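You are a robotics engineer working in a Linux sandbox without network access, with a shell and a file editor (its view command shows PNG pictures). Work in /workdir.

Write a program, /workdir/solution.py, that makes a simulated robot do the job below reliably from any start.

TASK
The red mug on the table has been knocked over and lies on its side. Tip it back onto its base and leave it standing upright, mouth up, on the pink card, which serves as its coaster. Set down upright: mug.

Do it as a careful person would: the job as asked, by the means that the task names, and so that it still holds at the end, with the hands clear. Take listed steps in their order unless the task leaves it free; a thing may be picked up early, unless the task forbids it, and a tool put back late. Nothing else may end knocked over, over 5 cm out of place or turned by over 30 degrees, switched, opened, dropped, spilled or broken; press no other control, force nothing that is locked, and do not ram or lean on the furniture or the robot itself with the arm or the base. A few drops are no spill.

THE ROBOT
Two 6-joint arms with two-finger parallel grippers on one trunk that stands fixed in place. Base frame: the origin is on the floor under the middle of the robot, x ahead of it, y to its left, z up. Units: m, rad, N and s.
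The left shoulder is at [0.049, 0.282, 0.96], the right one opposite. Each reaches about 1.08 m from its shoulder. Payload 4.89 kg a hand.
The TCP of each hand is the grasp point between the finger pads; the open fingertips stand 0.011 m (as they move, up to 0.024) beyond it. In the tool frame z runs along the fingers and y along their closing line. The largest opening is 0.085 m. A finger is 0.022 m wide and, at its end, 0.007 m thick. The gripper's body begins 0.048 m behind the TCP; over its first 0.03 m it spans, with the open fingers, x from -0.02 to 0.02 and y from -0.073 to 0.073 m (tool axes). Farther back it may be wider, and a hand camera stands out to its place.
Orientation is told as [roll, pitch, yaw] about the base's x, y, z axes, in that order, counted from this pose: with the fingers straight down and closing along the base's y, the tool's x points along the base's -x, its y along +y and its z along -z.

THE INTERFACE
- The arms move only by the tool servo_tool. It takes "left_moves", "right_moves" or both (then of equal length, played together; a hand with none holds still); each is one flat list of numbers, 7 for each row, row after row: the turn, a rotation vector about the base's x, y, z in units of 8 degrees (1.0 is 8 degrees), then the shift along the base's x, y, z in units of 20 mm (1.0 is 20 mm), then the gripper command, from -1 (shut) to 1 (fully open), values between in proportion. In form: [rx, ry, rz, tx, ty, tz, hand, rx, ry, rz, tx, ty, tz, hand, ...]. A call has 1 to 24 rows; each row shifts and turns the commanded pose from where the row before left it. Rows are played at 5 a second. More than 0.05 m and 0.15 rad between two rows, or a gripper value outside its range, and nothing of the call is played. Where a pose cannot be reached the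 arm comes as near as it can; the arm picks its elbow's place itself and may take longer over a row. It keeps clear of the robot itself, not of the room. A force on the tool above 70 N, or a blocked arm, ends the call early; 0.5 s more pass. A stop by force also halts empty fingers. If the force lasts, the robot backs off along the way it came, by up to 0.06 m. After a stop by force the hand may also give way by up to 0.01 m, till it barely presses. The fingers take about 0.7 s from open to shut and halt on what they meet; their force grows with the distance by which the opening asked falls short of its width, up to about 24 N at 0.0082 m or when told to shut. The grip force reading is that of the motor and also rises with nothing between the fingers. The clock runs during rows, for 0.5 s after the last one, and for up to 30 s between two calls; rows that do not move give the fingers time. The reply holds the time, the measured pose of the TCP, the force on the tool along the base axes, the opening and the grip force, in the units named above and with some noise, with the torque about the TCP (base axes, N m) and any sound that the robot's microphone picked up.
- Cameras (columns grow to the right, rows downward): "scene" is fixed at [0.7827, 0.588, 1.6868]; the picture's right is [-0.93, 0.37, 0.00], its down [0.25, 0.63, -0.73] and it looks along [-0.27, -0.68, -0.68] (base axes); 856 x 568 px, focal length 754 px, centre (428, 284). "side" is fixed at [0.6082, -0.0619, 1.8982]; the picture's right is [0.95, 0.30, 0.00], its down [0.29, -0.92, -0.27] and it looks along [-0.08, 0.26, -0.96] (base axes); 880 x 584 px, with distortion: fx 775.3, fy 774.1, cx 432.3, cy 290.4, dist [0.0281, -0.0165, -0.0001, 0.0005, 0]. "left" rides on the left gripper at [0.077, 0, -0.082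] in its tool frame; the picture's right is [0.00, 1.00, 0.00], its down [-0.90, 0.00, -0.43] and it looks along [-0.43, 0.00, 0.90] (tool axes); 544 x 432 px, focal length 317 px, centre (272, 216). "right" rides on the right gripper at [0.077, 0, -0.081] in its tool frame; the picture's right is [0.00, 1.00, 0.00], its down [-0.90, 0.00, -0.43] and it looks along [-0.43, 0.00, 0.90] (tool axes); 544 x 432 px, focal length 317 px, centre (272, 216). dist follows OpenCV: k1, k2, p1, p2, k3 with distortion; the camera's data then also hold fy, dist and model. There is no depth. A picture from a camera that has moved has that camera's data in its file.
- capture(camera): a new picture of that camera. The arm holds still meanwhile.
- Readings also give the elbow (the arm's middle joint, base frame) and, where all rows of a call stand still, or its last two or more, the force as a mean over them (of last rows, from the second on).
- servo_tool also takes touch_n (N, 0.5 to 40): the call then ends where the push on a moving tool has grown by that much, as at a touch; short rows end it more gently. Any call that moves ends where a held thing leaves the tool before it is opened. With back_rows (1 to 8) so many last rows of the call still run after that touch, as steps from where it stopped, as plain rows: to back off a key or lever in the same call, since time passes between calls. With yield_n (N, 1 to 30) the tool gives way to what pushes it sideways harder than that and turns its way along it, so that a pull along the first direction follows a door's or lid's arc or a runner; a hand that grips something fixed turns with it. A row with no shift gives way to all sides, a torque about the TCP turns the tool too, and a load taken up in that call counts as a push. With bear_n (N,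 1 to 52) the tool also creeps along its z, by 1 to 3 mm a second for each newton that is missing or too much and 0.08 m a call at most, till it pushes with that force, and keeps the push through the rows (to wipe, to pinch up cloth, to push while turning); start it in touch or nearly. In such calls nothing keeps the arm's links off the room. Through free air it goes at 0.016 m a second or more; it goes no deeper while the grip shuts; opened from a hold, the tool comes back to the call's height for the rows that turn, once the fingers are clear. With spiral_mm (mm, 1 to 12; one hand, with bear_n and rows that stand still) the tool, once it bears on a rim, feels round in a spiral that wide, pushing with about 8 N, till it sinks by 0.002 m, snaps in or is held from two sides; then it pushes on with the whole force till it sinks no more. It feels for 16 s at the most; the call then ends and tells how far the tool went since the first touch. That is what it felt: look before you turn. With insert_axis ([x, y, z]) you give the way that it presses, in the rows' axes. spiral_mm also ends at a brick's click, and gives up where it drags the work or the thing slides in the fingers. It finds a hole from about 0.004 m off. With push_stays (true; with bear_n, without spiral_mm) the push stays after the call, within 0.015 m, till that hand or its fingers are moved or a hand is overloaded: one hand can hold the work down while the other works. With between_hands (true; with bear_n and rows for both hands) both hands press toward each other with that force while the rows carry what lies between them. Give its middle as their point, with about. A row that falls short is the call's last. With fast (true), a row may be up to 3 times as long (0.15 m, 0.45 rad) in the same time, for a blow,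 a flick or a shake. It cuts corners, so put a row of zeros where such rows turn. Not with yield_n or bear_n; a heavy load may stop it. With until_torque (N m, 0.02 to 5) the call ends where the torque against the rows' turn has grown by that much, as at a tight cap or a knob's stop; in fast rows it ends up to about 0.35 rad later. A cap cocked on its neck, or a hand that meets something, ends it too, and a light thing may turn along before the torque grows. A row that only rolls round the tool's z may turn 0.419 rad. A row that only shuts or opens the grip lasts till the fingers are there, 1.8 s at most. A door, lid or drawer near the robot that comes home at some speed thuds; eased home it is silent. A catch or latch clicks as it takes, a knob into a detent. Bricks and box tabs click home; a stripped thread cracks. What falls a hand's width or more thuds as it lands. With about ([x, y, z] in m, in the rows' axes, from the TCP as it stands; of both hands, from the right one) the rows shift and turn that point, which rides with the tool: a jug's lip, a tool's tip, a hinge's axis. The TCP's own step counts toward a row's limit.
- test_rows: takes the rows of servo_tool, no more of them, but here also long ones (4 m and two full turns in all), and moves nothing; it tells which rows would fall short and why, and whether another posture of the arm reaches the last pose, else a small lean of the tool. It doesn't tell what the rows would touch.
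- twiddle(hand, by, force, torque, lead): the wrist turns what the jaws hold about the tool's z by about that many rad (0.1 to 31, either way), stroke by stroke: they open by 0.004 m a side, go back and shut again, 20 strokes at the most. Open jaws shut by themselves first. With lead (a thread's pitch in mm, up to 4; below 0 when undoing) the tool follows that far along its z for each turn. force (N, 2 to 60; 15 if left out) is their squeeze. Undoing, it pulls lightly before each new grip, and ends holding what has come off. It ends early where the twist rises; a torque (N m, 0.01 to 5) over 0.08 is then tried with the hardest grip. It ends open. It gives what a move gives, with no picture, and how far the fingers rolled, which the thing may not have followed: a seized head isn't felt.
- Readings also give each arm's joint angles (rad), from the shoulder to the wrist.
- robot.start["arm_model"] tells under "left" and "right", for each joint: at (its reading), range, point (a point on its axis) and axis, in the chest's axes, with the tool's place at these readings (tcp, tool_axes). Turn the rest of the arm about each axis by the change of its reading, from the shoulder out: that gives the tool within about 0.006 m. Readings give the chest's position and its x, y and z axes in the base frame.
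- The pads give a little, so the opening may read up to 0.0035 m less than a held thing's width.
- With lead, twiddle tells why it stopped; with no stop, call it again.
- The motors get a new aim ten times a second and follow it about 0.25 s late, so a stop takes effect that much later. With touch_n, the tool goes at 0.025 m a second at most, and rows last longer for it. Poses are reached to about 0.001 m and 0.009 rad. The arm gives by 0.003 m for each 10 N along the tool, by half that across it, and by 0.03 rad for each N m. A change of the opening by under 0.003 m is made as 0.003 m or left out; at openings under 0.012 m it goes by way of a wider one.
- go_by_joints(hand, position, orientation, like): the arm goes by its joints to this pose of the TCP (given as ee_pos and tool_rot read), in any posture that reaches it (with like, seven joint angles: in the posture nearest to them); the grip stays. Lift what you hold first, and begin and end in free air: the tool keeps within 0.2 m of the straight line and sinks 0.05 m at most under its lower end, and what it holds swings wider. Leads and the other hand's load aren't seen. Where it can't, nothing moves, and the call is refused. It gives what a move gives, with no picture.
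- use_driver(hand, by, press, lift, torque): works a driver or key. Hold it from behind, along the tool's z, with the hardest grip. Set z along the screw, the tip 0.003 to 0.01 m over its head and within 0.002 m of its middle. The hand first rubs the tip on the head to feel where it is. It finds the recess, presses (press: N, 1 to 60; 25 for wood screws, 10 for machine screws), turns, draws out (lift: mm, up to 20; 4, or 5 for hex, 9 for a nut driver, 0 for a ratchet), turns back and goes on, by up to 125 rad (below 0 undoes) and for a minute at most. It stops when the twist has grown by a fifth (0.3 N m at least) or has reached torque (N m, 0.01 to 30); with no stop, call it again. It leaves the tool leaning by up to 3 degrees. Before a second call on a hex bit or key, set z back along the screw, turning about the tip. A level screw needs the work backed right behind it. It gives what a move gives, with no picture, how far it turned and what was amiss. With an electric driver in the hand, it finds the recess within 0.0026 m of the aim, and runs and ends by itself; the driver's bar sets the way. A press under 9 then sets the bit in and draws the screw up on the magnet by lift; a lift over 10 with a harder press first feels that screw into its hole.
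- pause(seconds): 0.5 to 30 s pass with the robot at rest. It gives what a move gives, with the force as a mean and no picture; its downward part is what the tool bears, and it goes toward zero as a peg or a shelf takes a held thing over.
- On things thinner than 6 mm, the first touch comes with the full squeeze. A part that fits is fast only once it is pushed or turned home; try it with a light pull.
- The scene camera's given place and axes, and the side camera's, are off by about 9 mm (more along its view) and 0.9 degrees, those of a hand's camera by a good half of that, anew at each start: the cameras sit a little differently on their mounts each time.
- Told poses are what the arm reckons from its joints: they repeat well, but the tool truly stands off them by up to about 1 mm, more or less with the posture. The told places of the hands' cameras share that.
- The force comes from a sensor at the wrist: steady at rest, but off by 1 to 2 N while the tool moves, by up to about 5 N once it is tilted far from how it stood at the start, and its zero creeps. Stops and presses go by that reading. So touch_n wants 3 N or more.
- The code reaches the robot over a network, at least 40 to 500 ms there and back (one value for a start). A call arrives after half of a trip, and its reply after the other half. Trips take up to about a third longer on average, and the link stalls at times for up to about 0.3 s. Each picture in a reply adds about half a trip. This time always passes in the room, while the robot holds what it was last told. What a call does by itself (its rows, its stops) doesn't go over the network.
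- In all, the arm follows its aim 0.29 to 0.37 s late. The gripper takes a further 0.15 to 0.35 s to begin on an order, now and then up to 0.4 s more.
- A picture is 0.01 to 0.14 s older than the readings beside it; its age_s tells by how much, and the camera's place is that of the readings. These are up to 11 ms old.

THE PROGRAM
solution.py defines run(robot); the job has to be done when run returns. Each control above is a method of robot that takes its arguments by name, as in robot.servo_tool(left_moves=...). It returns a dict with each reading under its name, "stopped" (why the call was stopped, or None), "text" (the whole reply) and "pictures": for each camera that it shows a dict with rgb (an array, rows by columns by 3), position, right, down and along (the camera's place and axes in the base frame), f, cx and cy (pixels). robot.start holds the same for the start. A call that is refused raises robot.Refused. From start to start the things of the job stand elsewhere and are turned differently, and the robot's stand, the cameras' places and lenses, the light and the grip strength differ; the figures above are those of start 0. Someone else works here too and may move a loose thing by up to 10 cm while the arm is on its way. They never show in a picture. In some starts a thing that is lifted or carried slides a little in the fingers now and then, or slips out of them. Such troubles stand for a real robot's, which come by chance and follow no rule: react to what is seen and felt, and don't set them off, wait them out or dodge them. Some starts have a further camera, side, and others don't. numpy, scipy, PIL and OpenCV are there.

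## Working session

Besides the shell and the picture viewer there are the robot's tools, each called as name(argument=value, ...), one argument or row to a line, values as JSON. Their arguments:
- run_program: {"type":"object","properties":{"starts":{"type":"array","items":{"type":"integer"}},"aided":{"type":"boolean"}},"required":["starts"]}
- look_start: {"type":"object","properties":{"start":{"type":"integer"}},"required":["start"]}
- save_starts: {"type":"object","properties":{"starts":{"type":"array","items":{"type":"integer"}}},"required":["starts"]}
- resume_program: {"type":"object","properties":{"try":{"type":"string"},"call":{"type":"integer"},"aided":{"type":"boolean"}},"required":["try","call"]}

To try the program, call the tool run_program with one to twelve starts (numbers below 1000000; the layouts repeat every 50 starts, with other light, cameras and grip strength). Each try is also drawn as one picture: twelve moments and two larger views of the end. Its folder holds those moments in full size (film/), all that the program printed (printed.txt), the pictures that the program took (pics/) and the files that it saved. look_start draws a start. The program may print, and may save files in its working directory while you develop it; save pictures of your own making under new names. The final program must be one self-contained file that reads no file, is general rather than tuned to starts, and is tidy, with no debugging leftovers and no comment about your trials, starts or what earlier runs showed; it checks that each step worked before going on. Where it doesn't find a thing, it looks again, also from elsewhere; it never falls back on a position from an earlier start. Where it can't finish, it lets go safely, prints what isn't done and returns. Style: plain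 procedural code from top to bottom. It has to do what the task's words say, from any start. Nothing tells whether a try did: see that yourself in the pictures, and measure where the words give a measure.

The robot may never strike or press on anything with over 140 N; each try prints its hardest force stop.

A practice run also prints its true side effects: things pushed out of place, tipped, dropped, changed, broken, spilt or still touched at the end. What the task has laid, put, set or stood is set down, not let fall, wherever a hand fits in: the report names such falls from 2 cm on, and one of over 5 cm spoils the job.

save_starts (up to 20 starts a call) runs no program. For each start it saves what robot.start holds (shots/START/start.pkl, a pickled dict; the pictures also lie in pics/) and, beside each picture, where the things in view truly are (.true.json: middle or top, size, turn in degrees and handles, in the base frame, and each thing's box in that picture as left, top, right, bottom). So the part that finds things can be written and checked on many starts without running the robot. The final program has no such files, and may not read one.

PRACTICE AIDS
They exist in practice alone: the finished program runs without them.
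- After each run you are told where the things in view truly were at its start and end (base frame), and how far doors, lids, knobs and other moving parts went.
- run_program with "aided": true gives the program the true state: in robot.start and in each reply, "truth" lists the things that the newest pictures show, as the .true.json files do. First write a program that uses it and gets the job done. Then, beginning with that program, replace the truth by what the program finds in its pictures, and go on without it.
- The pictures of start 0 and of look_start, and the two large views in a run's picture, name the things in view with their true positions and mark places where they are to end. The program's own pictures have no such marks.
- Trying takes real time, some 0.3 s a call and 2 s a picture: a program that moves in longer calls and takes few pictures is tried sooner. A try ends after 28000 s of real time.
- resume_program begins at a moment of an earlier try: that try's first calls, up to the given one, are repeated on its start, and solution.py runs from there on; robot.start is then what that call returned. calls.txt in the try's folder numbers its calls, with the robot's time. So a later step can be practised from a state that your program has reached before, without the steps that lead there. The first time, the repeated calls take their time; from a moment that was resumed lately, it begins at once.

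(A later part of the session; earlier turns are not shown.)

View /workdir/view/crop.png

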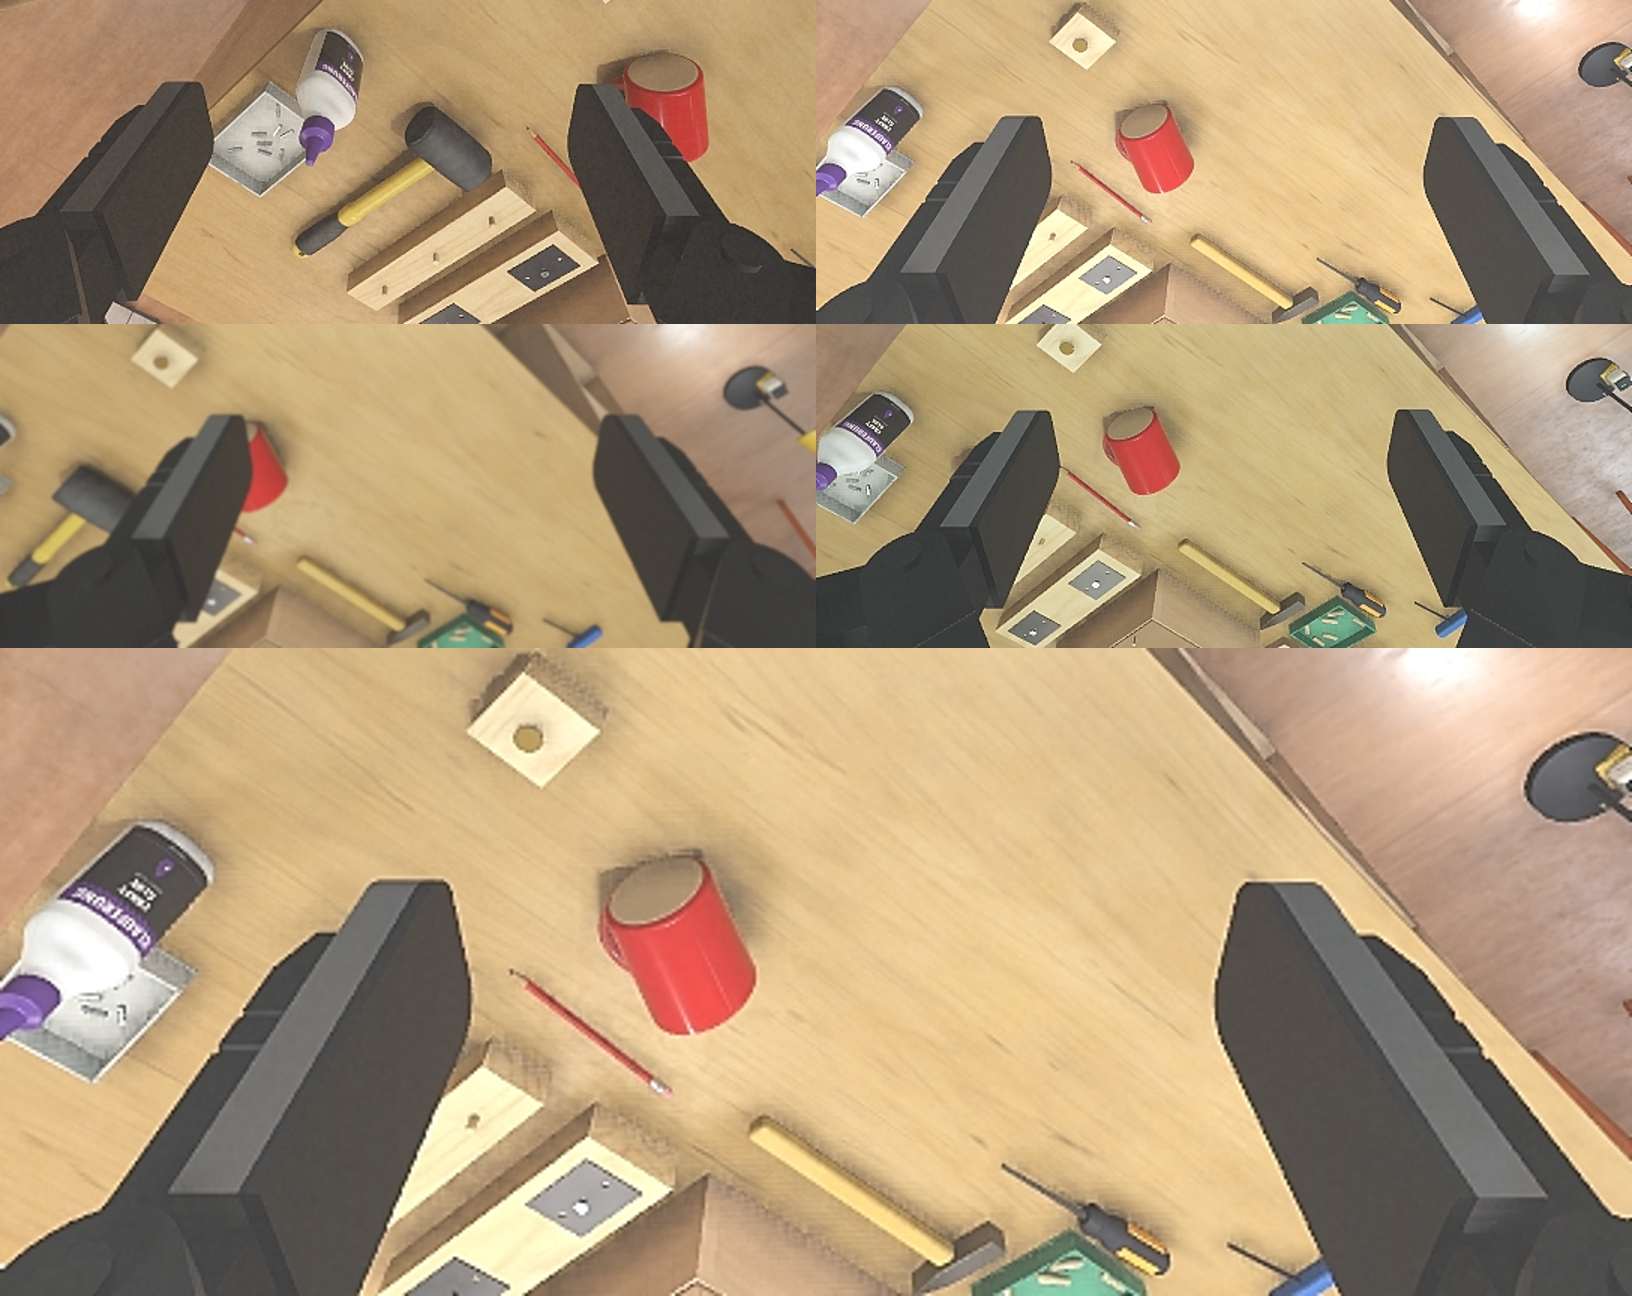

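```bash
cd /workdir; cat > kin.py <<'E'
import numpy as np
from scipy.spatial.transform import Rotation as Rot
UP = np.array([0.0, 0.0, 1.0])
DOWN_POSE = np.diag([-1.0, 1.0, -1.0])
def unit(v):
    return v / np.maximum(np.linalg.norm(v, axis=-1, keepdims=True), 1e-9)
def dot(a, b):
    return np.sum(a * b, axis=-1)
def arm_geometry(start, hand):
    m = start["arm_model"][hand]
    p = np.array(m["point"]) + start["chest position"]
    ax = np.array(m["axis"])
    tcp = np.array(m["tcp"]) + start["chest position"]
    flat = lambda v: np.linalg.norm(v - dot(v, ax[1]) * ax[1])
    return dict(base=p[0], side=-ax[0][2], offset=dot(p[5] - p[0], ax[1]), upper=flat(p[3] - p[1]), fore=flat(p[4] - p[3]),
                link=dot(p[6] - p[5], ax[5]), tool=abs(dot(tcp - p[5], ax[6])), limits=np.array(m["range"])[[0, 1, 3, 4, 5, 6]])
def solve_arm(g, pos, rot):
    z = rot[..., 2]
    wrist = pos - g["tool"] * z
    d = wrist - g["base"]
    pan = np.arctan2(d[:, 1], d[:, 0]) - np.arcsin(np.clip(g["offset"] / np.hypot(d[:, 0], d[:, 1]), -1, 1))
    out = np.stack([np.cos(pan), np.sin(pan), 0 * pan], -1)
    left = np.cross(UP, out)
    u = unit(np.cross(z, left))
    knuckle = wrist - g["link"] * u
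    r, h = dot(knuckle - g["base"], out), (knuckle - g["base"])[:, 2]
    a, b = g["upper"], g["fore"]
    span = np.hypot(r, h)
    bend = np.arccos(np.clip((span ** 2 - a * a - b * b) / (2 * a * b), -1, 1))
    lean = np.arctan2(r, h) - np.arctan2(b * np.sin(bend), a + b * np.cos(bend))
    s = g["side"]
    q = np.stack([-s * pan, lean, bend, lean + bend + np.arctan2(u[:, 2], dot(u, out)),
                  np.arccos(np.clip(-s * dot(z, left), -1, 1)),
                  s * np.arctan2(-dot(rot[..., 1], u), -dot(rot[..., 0], u))], -1)
    return q, span, wrist, knuckle
if __name__=='__main__':
    import pickle
    np.set_printoptions(precision=3,suppress=True,linewidth=200)
    for s in range(3):
        d=pickle.load(open(f'shots/{s}/start.pkl','rb'))
        for h in ['left','right']:
            g=arm_geometry(d,h)
            if s==0: print(g)
            R=Rot.from_euler('xyz',d[h+'_tool_rot']).as_matrix()@DOWN_POSE
            print(solve_arm(g,np.array([d[h+'_ee_pos']]),R[None])[0],d[h+'_joint angles'])
    for c in [(0.819,0.055),(0.819,-0.016),(0.783,-0.051),(0.748,0.055)]:
        a=np.array([np.cos(.297),np.sin(.297),0]); l=np.cross(UP,a)
        c=np.array([*c,0.859])+l*0.0172
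        for h in ['left','right']:
            g=arm_geometry(d,h)
            for rho in [0,15]:
                out=[]
                for th in [0,15,25,35,45]:
                    t,r=np.radians([th,rho]); up=np.cos(r)*UP+np.sin(r)*l
                    z=-(np.cos(t)*up+np.sin(t)*a); x=np.cos(t)*a-np.sin(t)*up
                    R=np.stack([x,np.cross(z,x),z],-1)
                    q,span,w,k=solve_arm(g,np.array([c+a*0.022,c+a*0.022-z*0.06]),np.array([R,R]))
                    out.append(f'{th}: {span[0]:.3f}/{span[1]:.3f} q6 {np.degrees(q[0,5]):.0f}')
                print(c[:2],h,rho,out)
E
python3 kin.py
```

```text
{'base': array([0.06, 0.42, 0.96]), 'side': np.float64(1.0), 'offset': np.float64(-0.13402976), 'upper': np.float64(0.42499193152205916), 'fore': np.float64(0.3919723791843842), 'link': np.float64(0.09998533999999996), 'tool': np.float64(0.24201153), 'limits': array([[-2.967,  2.967],
       [-1.658,  1.955],
       [ 0.035,  2.862],
       [-1.152,  4.765],
       [-2.967,  2.967],
       [-3.054,  3.054]])}
[[ 0.077 -0.267  1.436  1.169  1.571  0.077]] [0.077, -0.267, 0.0, 1.435, 1.168, 1.571, 0.079]
{'base': array([ 0.06, -0.42,  0.96]), 'side': np.float64(-1.0), 'offset': np.float64(0.13400477), 'upper': np.float64(0.42499280131962863), 'fore': np.float64(0.3920498223256839), 'link': np.float64(-0.09996580000000001), 'tool': np.float64(0.24200559999999996), 'limits': array([[-2.967,  2.967],
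       [-1.658,  1.955],
       [ 0.035,  2.862],
       [-1.152,  4.765],
       [-2.967,  2.967],
       [-3.054,  3.054]])}
[[0.491 0.483 0.533 1.013 1.571 0.489]] [0.492, -0.065, 0.0, 1.215, 1.148, 1.573, 0.49]
[[ 0.386 -0.217  1.418  1.201  1.571  0.386]] [0.386, -0.218, 0.0, 1.419, 1.201, 1.571, 0.386]
[[-0.001  0.335  1.009  1.346  1.573 -0.003]] [-0.002, -0.152, 0.0, 1.546, 1.396, 1.573, -0.003]
[[ 0.356 -0.233  1.371  1.138  1.571  0.354]] [0.356, -0.234, 0.0, 1.37, 1.138, 1.571, 0.354]
[[0.487 0.368 0.895 1.263 1.574 0.489]] [0.487, -0.127, 0.0, 1.456, 1.33, 1.573, 0.489]
[0.814 0.071] left 0 ['0: 0.750/0.763 q6 -148', '15: 0.803/0.828 q6 -151', '25: 0.839/0.871 q6 -154', '35: 0.875/0.913 q6 -157', '45: 0.910/0.952 q6 -161']
[0.814 0.071] left 15 ['0: 0.707/0.710 q6 -151', '15: 0.762/0.779 q6 -157', '25: 0.802/0.826 q6 -162', '35: 0.842/0.874 q6 -167', '45: 0.882/0.920 q6 -172']
[0.814 0.071] right 0 ['0: 1.021/1.031 q6 -173', '15: 1.074/1.096 q6 -173', '25: 1.104/1.134 q6 -174', '35: 1.129/1.166 q6 -175', '45: 1.149/1.192 q6 -176']
[0.814 0.071] right 15 ['0: 1.038/1.052 q6 -168', '15: 1.089/1.114 q6 -166', '25: 1.117/1.150 q6 -165', '35: 1.140/1.179 q6 -164', '45: 1.158/1.202 q6 -163']
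[0.814 0.   ] left 0 ['0: 0.781/0.794 q6 -144', '15: 0.831/0.855 q6 -147', '25: 0.865/0.895 q6 -150', '35: 0.898/0.935 q6 -153', '45: 0.932/0.972 q6 -157']
[0.814 0.   ] left 15 ['0: 0.735/0.736 q6 -146', '15: 0.786/0.800 q6 -152', '25: 0.823/0.845 q6 -157', '35: 0.861/0.891 q6 -163', '45: 0.901/0.936 q6 -168']
[0.814 0.   ] right 0 ['0: 0.984/0.995 q6 -177', '15: 1.039/1.061 q6 -177', '25: 1.069/1.099 q6 -177', '35: 1.095/1.132 q6 -178', '45: 1.115/1.158 q6 -178']
[0.814 0.   ] right 15 ['0: 0.998/1.011 q6 -173', '15: 1.050/1.075 q6 -170', '25: 1.079/1.111 q6 -168', '35: 1.103/1.142 q6 -167', '45: 1.122/1.166 q6 -166']
[ 0.778 -0.035] left 0 ['0: 0.767/0.780 q6 -141', '15: 0.814/0.838 q6 -144', '25: 0.846/0.876 q6 -147', '35: 0.879/0.914 q6 -151', '45: 0.911/0.951 q6 -155']
[ 0.778 -0.035] left 15 ['0: 0.718/0.719 q6 -143', '15: 0.767/0.780 q6 -149', '25: 0.802/0.824 q6 -154', '35: 0.839/0.868 q6 -160', '45: 0.878/0.912 q6 -166']
[ 0.778 -0.035] right 0 ['0: 0.936/0.947 q6 -178', '15: 0.990/1.013 q6 -178', '25: 1.021/1.051 q6 -179', '35: 1.046/1.084 q6 -179', '45: 1.067/1.110 q6 -179']
[ 0.778 -0.035] right 15 ['0: 0.949/0.962 q6 -174', '15: 1.001/1.026 q6 -171', '25: 1.030/1.063 q6 -169', '35: 1.054/1.093 q6 -168', '45: 1.073/1.117 q6 -167']
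[0.743 0.071] left 0 ['0: 0.686/0.701 q6 -147', '15: 0.738/0.764 q6 -150', '25: 0.773/0.806 q6 -153', '35: 0.808/0.846 q6 -156', '45: 0.842/0.885 q6 -160']
[0.743 0.071] left 15 ['0: 0.641/0.645 q6 -150', '15: 0.695/0.712 q6 -156', '25: 0.734/0.759 q6 -161', '35: 0.774/0.806 q6 -166', '45: 0.813/0.851 q6 -172']
[0.743 0.071] right 0 ['0: 0.962/0.973 q6 -171', '15: 1.014/1.037 q6 -172', '25: 1.044/1.074 q6 -172', '35: 1.069/1.105 q6 -173', '45: 1.088/1.130 q6 -175']
[0.743 0.071] right 15 ['0: 0.981/0.996 q6 -166', '15: 1.031/1.057 q6 -164', '25: 1.058/1.091 q6 -163', '35: 1.081/1.120 q6 -162', '45: 1.098/1.143 q6 -162']
```

```bash
cd /workdir; sed -i 's/link=dot(p\[6\] - p\[5\], ax\[5\])/link=abs(dot(p[6] - p[5], ax[5]))/' kin.py; python3 kin.py | sed -n '13,18p;21,22p;25,26p;29,30p'
cat > solution.py <<'E'
import pickle
import numpy as np
from scipy.spatial.transform import Rotation as Rot
E
sed -n '3,/^if __name__/p' kin.py | head -n -1 >> solution.py
cat >> solution.py <<'E'
LOG=[]
def keep(tag,r):
    LOG.append((tag,r)); pickle.dump(LOG,open('log.pkl','wb'))
    print(tag,r.get('time_s'),r['stopped'],[r.get('left_'+k) for k in ('ee_pos','contact_force','torque','gripper_width','grasp_force')],list(r.get('pictures',{})))
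    for t in r.get('truth',[]):
        if t['name'] in('mug','job card'): print('     ',t)
def pose(r,h): return np.array(r[h+'_ee_pos']),Rot.from_euler('xyz',r[h+'_tool_rot']).as_matrix()@DOWN_POSE
def rz(a): return Rot.from_rotvec(np.multiply.outer(a,UP)).as_matrix()
def path(p0,R0,p1,R1,turn=0,step=0.03,ang=0.1):
    rest=Rot.from_matrix(rz(-turn)@R1@R0.T).as_rotvec()
    n=int(max(np.linalg.norm(p1-p0)/step,(abs(turn)+np.linalg.norm(rest))/ang))+1
    t=np.linspace(0,1,n+1)
    return p0+np.outer(t,p1-p0),rz(t*turn)@Rot.from_rotvec(np.outer(t,rest)).as_matrix()@R0
def play(robot,h,P,R,grip,**kw):
    rows=np.c_[Rot.from_matrix(R[1:]@R[:-1].transpose(0,2,1)).as_rotvec()/np.radians(8),np.diff(P,axis=0)/.02,np.full(len(P)-1,grip)]
    for k in range(0,len(rows),24):
        r=robot.servo_tool(**{h+'_moves':rows[k:k+24].ravel().tolist()},**kw)
        if r['stopped']: break
    return r
def aim(p,target,head):
    along=unit(target-p); right=unit(np.cross(along,-np.array([np.cos(head),np.sin(head),0]))); right=-right
    down=np.cross(along,right)
    C=np.stack([right,down,along],-1); c=np.array([[0,1,0],[-.9026,0,-.4305],[-.4305,0,.9026]]).T
    R=C@c.T
    return p-R@np.array([.077,0,-.082]),R
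def snap(robot,tag,cams):
    for c in cams:
        r=robot.capture(camera=c); keep(tag+' '+c,r)
    return r
def run(robot):
    r=robot.start; keep('start',r)
    g=arm_geometry(r,'left')
    th={t['name']:t for t in r['truth']}
    card=np.array(th['job card']['top']); mug=np.array(th['mug']['centre'])
    mid=(card+mug)/2
    p1,R1=pose(r,'right'); p2=np.array([0.42,-0.28,1.15]); d=card-p2; hd=np.arctan2(d[1],d[0])
    R2=rz(hd)@Rot.from_rotvec([0,-0.3,0]).as_matrix()@DOWN_POSE
    r=play(robot,'right',*path(p1,R1,p2,R2),1); keep('right',r); print(r['text'])
    r=play(robot,'left',*path(*pose(r,'left'),mid*[1,1,0]+[0,0.03,1.15],Rot.from_rotvec([0,0.25,0]).as_matrix()@DOWN_POSE),1); keep('look',r)
    r=snap(robot,'look',['right','left'])
    def grasp(r):
        m=[t for t in r['truth'] if t['name']=='mug'][0]
        y=np.radians(m['yaw']+90); a=np.array([np.cos(y),np.sin(y),0]); l=np.cross(UP,a)
        c=np.array(m['centre'])+l*0.0172; c[2]=0.859
        t,ro=np.radians([20,15]); up=np.cos(ro)*UP+np.sin(ro)*l
        z=-(np.cos(t)*up+np.sin(t)*a); x=np.cos(t)*a-np.sin(t)*up
        return c,a,l,up,np.stack([x,np.cross(z,x),z],-1),c+a*0.021
    c,a,l,up,R,p=grasp(r)
    r=play(robot,'left',*path(*pose(r,'left'),p+up*0.14-a*0.04,R,turn=np.radians(-163)),1); keep('pre0',r)
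    print(r['left_joint angles'],solve_arm(g,*[v[None] for v in pose(r,'left')])[0],pose(r,'left'),p+up*0.14-a*0.04,R)
    r=snap(robot,'pre0',['scene','right','left'])
    c,a,l,up,R,p=grasp(r)
    r=play(robot,'left',*path(*pose(r,'left'),p+up*0.07,R),1); keep('pre',r)
    r=snap(robot,'pre',['left'])
    r=play(robot,'left',*path(*pose(r,'left'),p,R,step=0.01),1,touch_n=6); keep('down',r); print(p)
    r=snap(robot,'down',['left'])
    r=robot.servo_tool(left_moves=[0,0,0,0,0,0,-1]*2); keep('shut',r)
    r=snap(robot,'shut',['left'])
    p,R=pose(r,'left')
    r=play(robot,'left',*path(p,R,p+UP*0.025,R,step=0.01),-1); keep('lift',r)
    r=robot.pause(seconds=0.5); keep('weigh',r)
    tip=Rot.from_rotvec(-l*np.pi/2).as_matrix()
    p2=c.copy(); p2[2]=0.82+0.0685+0.055; p2-=a*0.03
    r=play(robot,'left',*path(*pose(r,'left'),p2,rz(np.radians(10))@tip@R),-1); keep('tip',r); print(r['text'])
    r=snap(robot,'tip',['scene','right','left'])
    for t in r['truth']:
        if t['name']=='job card': card=np.array(t['top'])
    p3=card+UP*(0.0685+0.055)
    r=play(robot,'left',*path(*pose(r,'left'),p3,rz(np.radians(30))@tip@R),-1); keep('carry',r); print(r['text'])
    r=snap(robot,'carry',['scene','right','left'])
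    p,R=pose(r,'left')
    r=play(robot,'left',*path(p,R,p-UP*0.04,R,step=0.015),-1); keep('low',r)
    p,R=pose(r,'left')
    r=play(robot,'left',*path(p,R,p-UP*0.03,R,step=0.003),-1,touch_n=4); keep('touch',r); print(r['text'])
    r=robot.pause(seconds=0.5); keep('weigh',r)
    r=robot.servo_tool(left_moves=[0,0,0,0,0,0,1]*2); keep('open',r)
    p,R=pose(r,'left')
    r=play(robot,'left',*path(p,R,p+UP*0.07-R[:,2]*0.04,R,step=0.015),1); keep('away',r)
    r=snap(robot,'end',['scene','right','left'])
E
```

```text
       [-3.054,  3.054]])}
[[ 0.491 -0.065  1.217  1.15   1.571  0.489]] [0.492, -0.065, 0.0, 1.215, 1.148, 1.573, 0.49]
[[ 0.386 -0.217  1.418  1.201  1.571  0.386]] [0.386, -0.218, 0.0, 1.419, 1.201, 1.571, 0.386]
[[-0.001 -0.152  1.545  1.396  1.573 -0.003]] [-0.002, -0.152, 0.0, 1.546, 1.396, 1.573, -0.003]
[[ 0.356 -0.233  1.371  1.138  1.571  0.354]] [0.356, -0.234, 0.0, 1.37, 1.138, 1.571, 0.354]
[[ 0.487 -0.128  1.457  1.33   1.574  0.489]] [0.487, -0.127, 0.0, 1.456, 1.33, 1.573, 0.489]
[0.814 0.071] right 0 ['0: 0.823/0.836 q6 -173', '15: 0.890/0.917 q6 -173', '25: 0.934/0.969 q6 -174', '35: 0.977/1.019 q6 -175', '45: 1.017/1.065 q6 -176']
[0.814 0.071] right 15 ['0: 0.842/0.858 q6 -168', '15: 0.908/0.938 q6 -166', '25: 0.951/0.989 q6 -165', '35: 0.992/1.036 q6 -164', '45: 1.030/1.080 q6 -163']
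[0.814 0.   ] right 0 ['0: 0.787/0.800 q6 -177', '15: 0.855/0.882 q6 -177', '25: 0.900/0.935 q6 -177', '35: 0.943/0.986 q6 -178', '45: 0.983/1.032 q6 -178']
[0.814 0.   ] right 15 ['0: 0.801/0.817 q6 -173', '15: 0.868/0.898 q6 -170', '25: 0.912/0.950 q6 -168', '35: 0.954/0.999 q6 -167', '45: 0.993/1.043 q6 -166']
[ 0.778 -0.035] right 0 ['0: 0.739/0.753 q6 -178', '15: 0.807/0.835 q6 -178', '25: 0.852/0.888 q6 -179', '35: 0.895/0.938 q6 -179', '45: 0.936/0.985 q6 -179']
[ 0.778 -0.035] right 15 ['0: 0.752/0.769 q6 -174', '15: 0.819/0.850 q6 -171', '25: 0.864/0.902 q6 -169', '35: 0.906/0.951 q6 -168', '45: 0.945/0.995 q6 -167']
```

run_program(
  starts=[0],
  aided=true,
)

```text
start 0: the program crashed; ended at 8 s after 4 calls; force stops 0; side effects: none; picture: runs/002_start0/film.png
truly, at the start (base frame, m): mug middle [0.819, 0.055, 0.851], turned -73.0 degrees; job card top [0.48, 0.149, 0.822], turned -30.0 degrees
truly, at the end (base frame, m): mug middle [0.819, 0.055, 0.851], turned -73.0 degrees; job card top [0.48, 0.149, 0.822], turned -30.0 degrees; pronged insert middle [0.651, -0.014, 0.856], slid to 0.0 (shut 0.0, open 0.009); leg block middle [0.651, -0.014, 0.835], turned 135.0 degrees; job card middle [0.48, 0.149, 0.821], turned 155.0 degrees; glue bottle middle [0.767, -0.293, 0.907], turned -145.0 degrees
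truly, parts that move: pronged insert slides from 0 (shut) to 9 (open) mm: 0 at the start, 0 to 0 on the way, 0 at the end
0.0]
right_torque: [-0.05, -0.03, -0.01]
right_gripper_width: 0.0853
right_grasp_force: 0.1
right_joint angles: [-0.19, -0.389, 0.0, 1.885, 1.482, 1.272, -1.627]
right_elbow: [-0.097, -0.3831, 1.3532]
right joints allow a turn about the tool's z of: [4.538, -1.396]
chest position: [-0.0001, -0.0001, 0.9602]
chest axes: [[1.0, 0.0, 0.0], [0.0, 1.0, 0.0], [0.0, 0.0, 1.0]]
look 7.1 None [[0.6497, 0.1314, 1.1491], [0.6, 0.1, 0.9], [-0.02, 0.04, 0.01], 0.0853, 0.1] []
      {'name': 'mug', 'centre': [0.819, 0.055, 0.851], 'size': [0.116, 0.078, 0.095], 'yaw': -73.0, 'tilt': 89, 'foot_top_z': [0.789, 0.912], 'handles': [[0.841, 0.011, 0.827]]}
      {'name': 'job card', 'top': [0.48, 0.149, 0.822], 'size': [0.12, 0.07], 'yaw': -30.0}
      {'name': 'job card', 'centre': [0.48, 0.149, 0.821], 'size': [0.127, 0.076, 0.002], 'yaw': 155.0, 'tilt': 0, 'foot_top_z': [0.82, 0.822]}
look right None None [None, None, None, None, None] ['right']
      {'name': 'mug', 'centre': [0.819, 0.055, 0.851], 'size': [0.116, 0.078, 0.095], 'yaw': -73.0, 'tilt': 89, 'foot_top_z': [0.789, 0.912], 'handles': [[0.841, 0.011, 0.827]]}
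      {'name': 'job card', 'top': [0.48, 0.149, 0.822], 'size': [0.12, 0.07], 'yaw': -30.0}
      {'name': 'job card', 'centre': [0.48, 0.149, 0.821], 'size': [0.127, 0.076, 0.002], 'yaw': 155.0, 'tilt': 0, 'foot_top_z': [0.82, 0.822]}
look left None None [None, None, None, None, None] ['left']
      {'name': 'mug', 'centre': [0.819, 0.055, 0.851], 'size': [0.116, 0.078, 0.095], 'yaw': -73.0, 'tilt': 89, 'foot_top_z': [0.789, 0.912], 'handles': [[0.841, 0.011, 0.827]]}
      {'name': 'job card', 'top': [0.48, 0.149, 0.822], 'size': [0.12, 0.07], 'yaw': -30.0}
      {'name': 'job card', 'centre': [0.48, 0.149, 0.821], 'size': [0.127, 0.076, 0.002], 'yaw': 155.0, 'tilt': 0, 'foot_top_z': [0.82, 0.822]}
Traceback (most recent call last):
  File "solution.py", line 85, in run
    r=play(robot,'left',*path(*pose(r,'left'),p+up*0.14-a*0.04,R,turn=np.radians(-163)),1); keep('pre0',r)
                               ~~~~^^^^^^^^^^
  File "solution.py", line 43, in pose
    def pose(r,h): return np.array(r[h+'_ee_pos']),Rot.from_euler('xyz',r[h+'_tool_rot']).as_matrix()@DOWN_POSE
                                   ~^^^^^^^^^^^^^
KeyError: 'left_ee_pos'
```

run_program(
  starts=[0],
  aided=true,
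)

```text
start 0: the program ran to its end; ended at 47 s after 33 calls; force stops 0; side effects: none; picture: runs/003_start0/film.png
truly, at the start (base frame, m): mug middle [0.819, 0.055, 0.851], turned -73.0 degrees; job card top [0.48, 0.149, 0.822], turned -30.0 degrees
truly, at the end (base frame, m): mug middle [0.532, 0.133, 0.87], turned -21.0 degrees; job card top [0.48, 0.149, 0.822], turned -30.0 degrees; job card middle [0.48, 0.149, 0.821], turned 155.0 degrees; pronged insert middle [0.651, -0.014, 0.856], slid to 0.0 (shut 0.0, open 0.009); leg block middle [0.651, -0.014, 0.835], turned 135.0 degrees; glue bottle middle [0.767, -0.293, 0.907], turned -145.0 degrees
truly, parts that move: pronged insert slides from 0 (shut) to 9 (open) mm: 0 at the start, 0 to 0 on the way, 0 at the end; third standing dowel slides from 0 (shut) to 12 (open) mm: 0 at the start, 0 to 0 on the way, 0 at the end; second rail bolt slides from 0 (shut) to 6 (open) mm: 0 at the start, 0 to 0 on the way, 0 at the end; second standing dowel slides from 0 (shut) to 12 (open) mm: 0 at the start, 0 to 0 on the way, 0 at the end; fourth bottom nail slides from 0 (shut) to 12 (open) mm: 0 at the start, 0 to 0 on the way, 0 at the end
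4, 0.04, 0.0], 0.0853, 0.1] []
look 7.0 None [[0.6496, 0.1315, 1.1492], [0.5, 0.0, 1.1], [-0.01, 0.02, 0.0], 0.0853, 0.1] []
pre0 16.5 None [[0.7866, 0.1001, 0.9964], [0.3, 1.1, 0.7], [-0.1, 0.04, 0.06], 0.0853, 0.1] []
[0.131, 0.866, 0.0, 0.696, 1.333, 1.199, -2.801] [[ 0.13114675  0.86785795  0.69339464  1.33176639  1.19867921 -2.80153173]] (array([0.7866, 0.1001, 0.9964]), array([[ 0.92341848,  0.28446817, -0.25763574],
       [ 0.19160555, -0.92334265, -0.33275465],
       [-0.33254417,  0.25790736, -0.90713735]])) [0.78520743 0.10054476 0.99422962] [[ 0.92451365  0.28240938 -0.25596767]
 [ 0.19008617 -0.92371946 -0.33258022]
 [-0.33036609  0.25881905 -0.90767337]]
pre 19.0 None [[0.8284, 0.0954, 0.9255], [0.6, -0.1, 0.8], [0.07, 0.08, -0.02], 0.0853, 0.0] []
      [[0.819, 0.055, 0.851], -73.0, 89, [[0.841, 0.011, 0.827]]]
down 23.0 None [[0.8347, 0.0776, 0.8592], [0.7, 0.1, 1.0], [0.07, 0.08, -0.03], 0.0853, 0.1] []
[0.83405361 0.07758825 0.859     ]
shut 25.8 None [[0.8343, 0.078, 0.8601], [0.0, 0.2, 4.4], [0.0, 0.07, -0.01], 0.0775, 23.8] []
      [[0.818, 0.056, 0.851], -73.0, 89, [[0.84, 0.012, 0.827]]]
lift 27.6 None [[0.8343, 0.0779, 0.8839], [1.0, 0.3, -2.0], [0.05, 0.03, -0.04], 0.0775, 24.2] []
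      [[0.818, 0.056, 0.875], -73.0, 89, [[0.84, 0.012, 0.851]]]
weigh 28.9 None [[0.8343, 0.0779, 0.8839], [1.0, 0.3, -2.3], [0.04, 0.04, -0.04], 0.0775, 24.1] []
tip 33.0 None [[0.785, 0.0616, 0.9433], [-0.4, 0.4, -5.4], [-0.01, -0.31, -0.04], 0.0775, 23.4] []
      [[0.8, 0.051, 0.921], -37.0, 1, [[0.843, 0.018, 0.929]]]
carry 36.9 None [[0.5135, 0.139, 0.9457], [-0.2, -0.1, -4.6], [0.05, -0.17, 0.02], 0.0772, 21.5] []
      [[0.532, 0.133, 0.921], -21.0, 1, [[0.581, 0.114, 0.93]]]
low 39.5 None [[0.513, 0.1394, 0.9052], [-0.1, 0.1, -4.5], [0.02, -0.17, -0.01], 0.0772, 22.3] []
touch 41.5 stopped in row 6 (left hand): the force on the tool changed by as much as was asked; the commanded pose now lies on the row's line, as far along as the tool got [[0.5135, 0.1398, 0.895], [-0.4, 0.4, -4.4], [0.01, -0.18, -0.04], 0.0772, 22.7] []
      [[0.532, 0.134, 0.87], -21.0, 1, [[0.581, 0.114, 0.879]]]
weigh 42.7 None [[0.5133, 0.1388, 0.8948], [-0.5, 0.7, -3.7], [-0.01, -0.19, -0.09], 0.0772, 22.4] []
open 44.4 None [[0.5133, 0.1388, 0.8948], [-0.6, 0.3, -1.2], [-0.02, -0.17, -0.06], 0.0853, 0.1] []
away 45.5 None [[0.511, 0.1377, 0.901], [-0.2, 0.5, -1.6], [0.02, -0.22, -0.04], 0.0853, 0.1] []
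      [[0.532, 0.133, 0.87], -21.0, 0, [[0.582, 0.114, 0.878]]]
```

View /workdir/runs/003_start0/film.png

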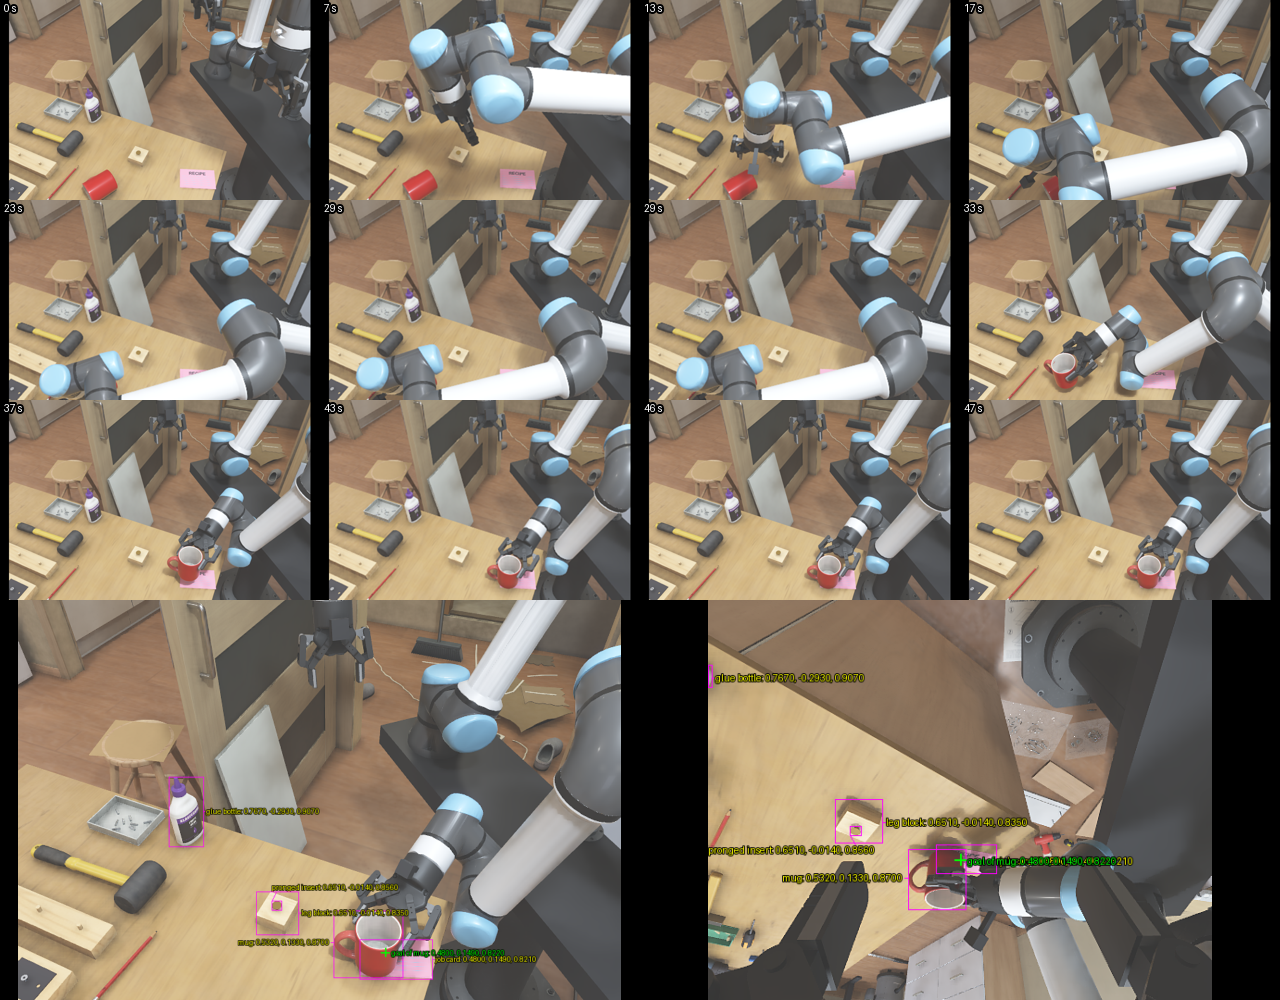

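```bash
cd /workdir; python3 - <<'E'
import pickle
L=pickle.load(open('runs/003_start0/log.pkl','rb'))
for t,r in L:
    if t in('carry','away'): print(t,r['text'],'\n',list(r))
E
cat runs/003_start0/calls.txt | cut -c1-150 | tail -12; ls runs/003_start0/pics
```

```text
carry time_s: 36.9
left_ee_pos: [0.5135, 0.139, 0.9457]
left_tool_rot: [-0.009, 1.224, -2.629]
left_contact_force: [-0.2, -0.1, -4.6]
left_torque: [0.05, -0.17, 0.02]
left_gripper_width: 0.0772
left_grasp_force: 21.5
left_joint angles: [0.705, 0.557, 0.0, 2.183, 3.487, 2.658, -2.382]
left_elbow: [0.2259, 0.2689, 1.321]
left hand out of reach, approached as far as the arm can: row 10 (row 10: the arm would meet the robot's body; short by 0.006 m and 0.0 rad)
right_ee_pos: [0.4191, -0.2803, 1.1503]
right_tool_rot: [-0.003, -0.298, 1.433]
right_contact_force: [-0.1, -0.2, 0.0]
right_torque: [0.04, 0.0, 0.01]
right_gripper_width: 0.0853
right_grasp_force: 0.0
right_joint angles: [-0.19, -0.389, 0.0, 1.885, 1.482, 1.272, -1.625]
right_elbow: [-0.0969, -0.383, 1.353]
left joints allow a turn about the tool's z of: [0.698, 0.0]
chest position: [-0.0001, -0.0001, 0.9602]
chest axes: [[1.0, 0.0, 0.0], [0.0, 1.0, 0.0], [0.0, 0.0, 1.0]] 
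 ['stopped', 'text', 'time_s', 'left_ee_pos', 'left_tool_rot', 'left_contact_force', 'left_torque', 'left_gripper_width', 'left_grasp_force', 'left_joint angles', 'left_elbow', 'left hand out of reach, approached as far as the arm can', 'right_ee_pos', 'right_tool_rot', 'right_contact_force', 'right_torque', 'right_gripper_width', 'right_grasp_force', 'right_joint angles', 'right_elbow', "left joints allow a turn about the tool's z of", 'chest position', 'chest axes', 'truth', 'pictures']
away time_s: 45.5
left_ee_pos: [0.511, 0.1377, 0.901]
left_tool_rot: [-0.01, 1.223, -2.631]
left_contact_force: [-0.2, 0.5, -1.6]
left_torque: [0.02, -0.22, -0.04]
left_gripper_width: 0.0853
left_grasp_force: 0.1
left_joint angles: [0.712, 0.675, 0.0, 2.18, 3.594, 2.662, -2.374]
left_elbow: [0.2569, 0.241, 1.292]
left hand out of reach, approached as far as the arm can: row 1 (row 1: the arm would meet the robot's body; short by 0.007 m and 0.0 rad)
right_ee_pos: [0.4191, -0.2803, 1.1504]
right_tool_rot: [-0.004, -0.298, 1.433]
right_contact_force: [0.0, -0.4, 0.1]
right_torque: [0.06, 0.01, 0.01]
right_gripper_width: 0.0853
right_grasp_force: 0.1
right_joint angles: [-0.19, -0.391, 0.0, 1.885, 1.482, 1.272, -1.625]
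right_elbow: [-0.0969, -0.383, 1.353]
left joints allow a turn about the tool's z of: [0.698, 0.0]
chest position: [-0.0001, -0.0001, 0.9602]
chest axes: [[1.0, 0.0, 0.0], [0.0, 1.0, 0.0], [0.0, 0.0, 1.0]] 
 ['stopped', 'text', 'time_s', 'left_ee_pos', 'left_tool_rot', 'left_contact_force', 'left_torque', 'left_gripper_width', 'left_grasp_force', 'left_joint angles', 'left_elbow', 'left hand out of reach, approached as far as the arm can', 'right_ee_pos', 'right_tool_rot', 'right_contact_force', 'right_torque', 'right_gripper_width', 'right_grasp_force', 'right_joint angles', 'right_elbow', "left joints allow a turn about the tool's z of", 'chest position', 'chest axes', 'truth', 'pictures']
22 36.9 s servo_tool
23 37.2 s capture
24 37.5 s capture
25 37.9 s capture
26 39.5 s servo_tool
27 41.5 s servo_tool
28 42.7 s pause
29 44.4 s servo_tool
30 45.5 s servo_tool
31 45.8 s capture
32 46.1 s capture
33 46.5 s capture
000_left.json
000_left.png
000_right.json
000_right.png
000_scene.json
000_scene.png
000_side.json
000_side.png
004_right.json
004_right.png
005_left.json
005_left.png
009_scene.json
009_scene.png
010_right.json
010_right.png
011_left.json
011_left.png
013_left.json
013_left.png
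016_left.json
016_left.png
018_left.json
018_left.png
023_scene.json
023_scene.png
024_right.json
024_right.png
025_left.json
025_left.png
027_scene.json
027_scene.png
028_right.json
028_right.png
029_left.json
029_left.png
036_scene.json
036_scene.png
037_right.json
037_right.png
038_left.json
038_left.png
```

```bash
cd /workdir; cat > mont.py <<'E'
import sys
from PIL import Image, ImageDraw
out=sys.argv[1]; cols=int(sys.argv[2]); fs=sys.argv[3:]
W=1600//cols; H=int(W*432/544)
o=Image.new('RGB',(W*cols,H*((len(fs)+cols-1)//cols)))
for i,f in enumerate(fs):
    im=Image.open(f).convert('RGB'); im.thumbnail((W,H)); ImageDraw.Draw(im).text((3,3),f.replace('runs/','').replace('/pics',''),fill=(0,255,0)); o.paste(im,(W*(i%cols),H*(i//cols)))
o.save(out)
E
cd runs/003_start0/pics; python3 ../../../mont.py /workdir/view/m.png 4 004_right.png 005_left.png 011_left.png 013_left.png 016_left.png 025_left.png 029_left.png 028_right.png; cd /workdir
python3 - <<'E'
import pickle,numpy as np
def bp(s,c,uv,z):
    p=pickle.load(open(f'shots/{s}/start.pkl','rb'))['pictures'][c]
    d=p['along']+p['right']*(uv[0]-p['cx'])/p['f']+p['down']*(uv[1]-p['cy'])/p['f']
    return (p['position']+d*(z-p['position'][2])/d[2]).round(3)
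for z in (0.94,0.96):
  print(z,bp(0,'scene',(514,179),z),bp(0,'scene',(700,385),z),bp(0,'side',(265,135),z),bp(0,'side',(135,440),z),bp(0,'side',(265,45),z))
print('table corner',bp(0,'scene',(617,430),.82),bp(0,'side',(268,343),.82))
E
```

```text
0.94 [ 0.255 -0.348  0.94 ] [0.236 0.145 0.94 ] [0.243 0.333 0.94 ] [ 0.239 -0.097  0.94 ] [0.193 0.464 0.94 ]
0.96 [ 0.269 -0.323  0.96 ] [0.251 0.156 0.96 ] [0.25  0.325 0.96 ] [ 0.247 -0.096  0.96 ] [0.201 0.453 0.96 ]
table corner [0.306 0.098 0.82 ] [0.318 0.081 0.82 ]
```

View /workdir/view/m.png

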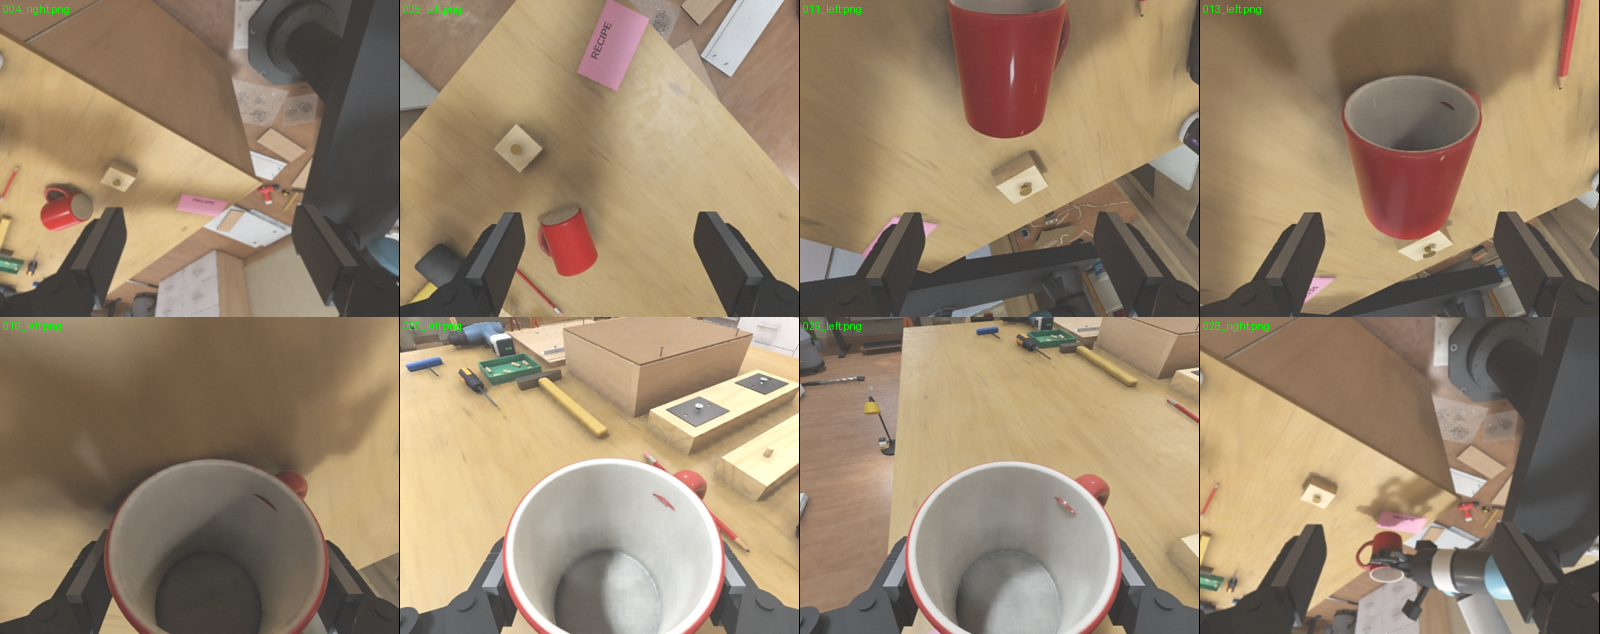

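```bash
cd /workdir; cp solution.py explore1.py; python3 - <<'E'
s=open('solution.py').read()
s=s[:s.index('def run(robot)')]+'''
def run(robot):
    r=robot.start; g=arm_geometry(r,'left')
    r=play(robot,'right',*path(*pose(r,'right'),np.array([0.35,-0.5,1.3]),DOWN_POSE),1)
    def tool(az,th):
        a=np.array([np.cos(az),np.sin(az),0]); z=np.cos(th)*a-np.sin(th)*UP; x=np.cos(th)*UP+np.sin(th)*a
        return np.stack([x,np.cross(z,x),z],-1)
    p0=np.array([0.65,0.1,1.15])
    r=play(robot,'left',*path(*pose(r,'left'),p0,tool(np.pi,1.0)),1)
    p0,R0=pose(r,'left')
    res=[]; first=True
    for th in (20,):
      for c in [(0.33,0.064),(0.39,0.018),(0.416,0.109),(0.48,0.149),(0.448,-0.007),(0.525,-0.078),(0.596,0.18)]:
        for az in range(20,341,20):
            p1=np.array([*c,0.89]); R1=tool(np.radians(az),np.radians(th)); R2=rz(np.radians(az-180))@R0
            P=[p0,p0,p0,p0,p1+UP*.1,p1]; R=[R0,rz(np.radians(az-180)/2)@R0,R2,R1,R1,R1]
            P=np.array(P);R=np.array(R)
            rows=np.c_[Rot.from_matrix(R[1:]@R[:-1].transpose(0,2,1)).as_rotvec()/np.radians(8),np.diff(P,axis=0)/.02,np.full(len(P)-1,1)]
            try: o=robot.test_rows(left_moves=rows.ravel().tolist())
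            except robot.Refused as e: o={'text':'refused '+str(e)}
            if first: print(o); first=False
            res.append((th,c,az,o,solve_arm(g,p1[None],R1[None])))
    pickle.dump(res,open('res.pkl','wb'))
'''
open('solution.py','w').write(s)
E
```

```text
(no output)
```

run_program(
  starts=[0],
  aided=true,
)

```text
start 0: the program ran to its end; ended at 35 s after 121 calls; force stops 0; side effects: none; picture: runs/004_start0/film.png
truly, at the start (base frame, m): mug middle [0.819, 0.055, 0.851], turned -73.0 degrees; job card top [0.48, 0.149, 0.822], turned -30.0 degrees
truly, at the end (base frame, m): mug middle [0.819, 0.055, 0.851], turned -73.0 degrees; job card top [0.48, 0.149, 0.822], turned -30.0 degrees; pronged insert middle [0.651, -0.014, 0.856], slid to 0.0 (shut 0.0, open 0.009); leg block middle [0.651, -0.014, 0.835], turned 135.0 degrees; job card middle [0.48, 0.149, 0.821], turned 155.0 degrees
truly, parts that move: pronged insert slides from 0 (shut) to 9 (open) mm: 0 at the start, 0 to 0 on the way, 0 at the end
{'stopped': None, 'text': 'left hand would fall short: row 1, 4, 5 (row 1: joint 3 at its end (1 is at the shoulder); short by 0.002 m and 1.326 rad; no clear posture reaches the last pose from here; it does with the tool turned by [0.087, 0.035, 0.244] rad about the base axes)', 'left hand would fall short': 'row 1, 4, 5 (row 1: joint 3 at its end (1 is at the shoulder); short by 0.002 m and 1.326 rad; no clear posture reaches the last pose from here; it does with the tool turned by [0.087, 0.035, 0.244] rad about the base axes)', 'truth': [{'name': 'mug', 'centre': [0.819, 0.055, 0.851], 'size': [0.116, 0.078, 0.095], 'yaw': -73.0, 'tilt': 89, 'foot_top_z': [0.789, 0.912], 'handles': [[0.841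, 0.011, 0.827]]}, {'name': 'job card', 'top': [0.48, 0.149, 0.822], 'size': [0.12, 0.07], 'yaw': -30.0}, {'name': 'pronged insert', 'centre': [0.651, -0.014, 0.856], 'moves': 'slides', 'axis': [0.0, 0.0, -1.0], 'now': 0.0, 'shut_open': [0.0, 0.009]}, {'name': 'leg block', 'centre': [0.651, -0.014, 0.835], 'size': [0.06, 0.06, 0.03], 'yaw': 135.0, 'tilt': 0, 'foot_top_z': [0.82, 0.85]}, {'name': 'job card', 'centre': [0.48, 0.149, 0.821], 'size': [0.127, 0.076, 0.002], 'yaw': 155.0, 'tilt': 0, 'foot_top_z': [0.82, 0.822]}], 'pictures': {}}
```

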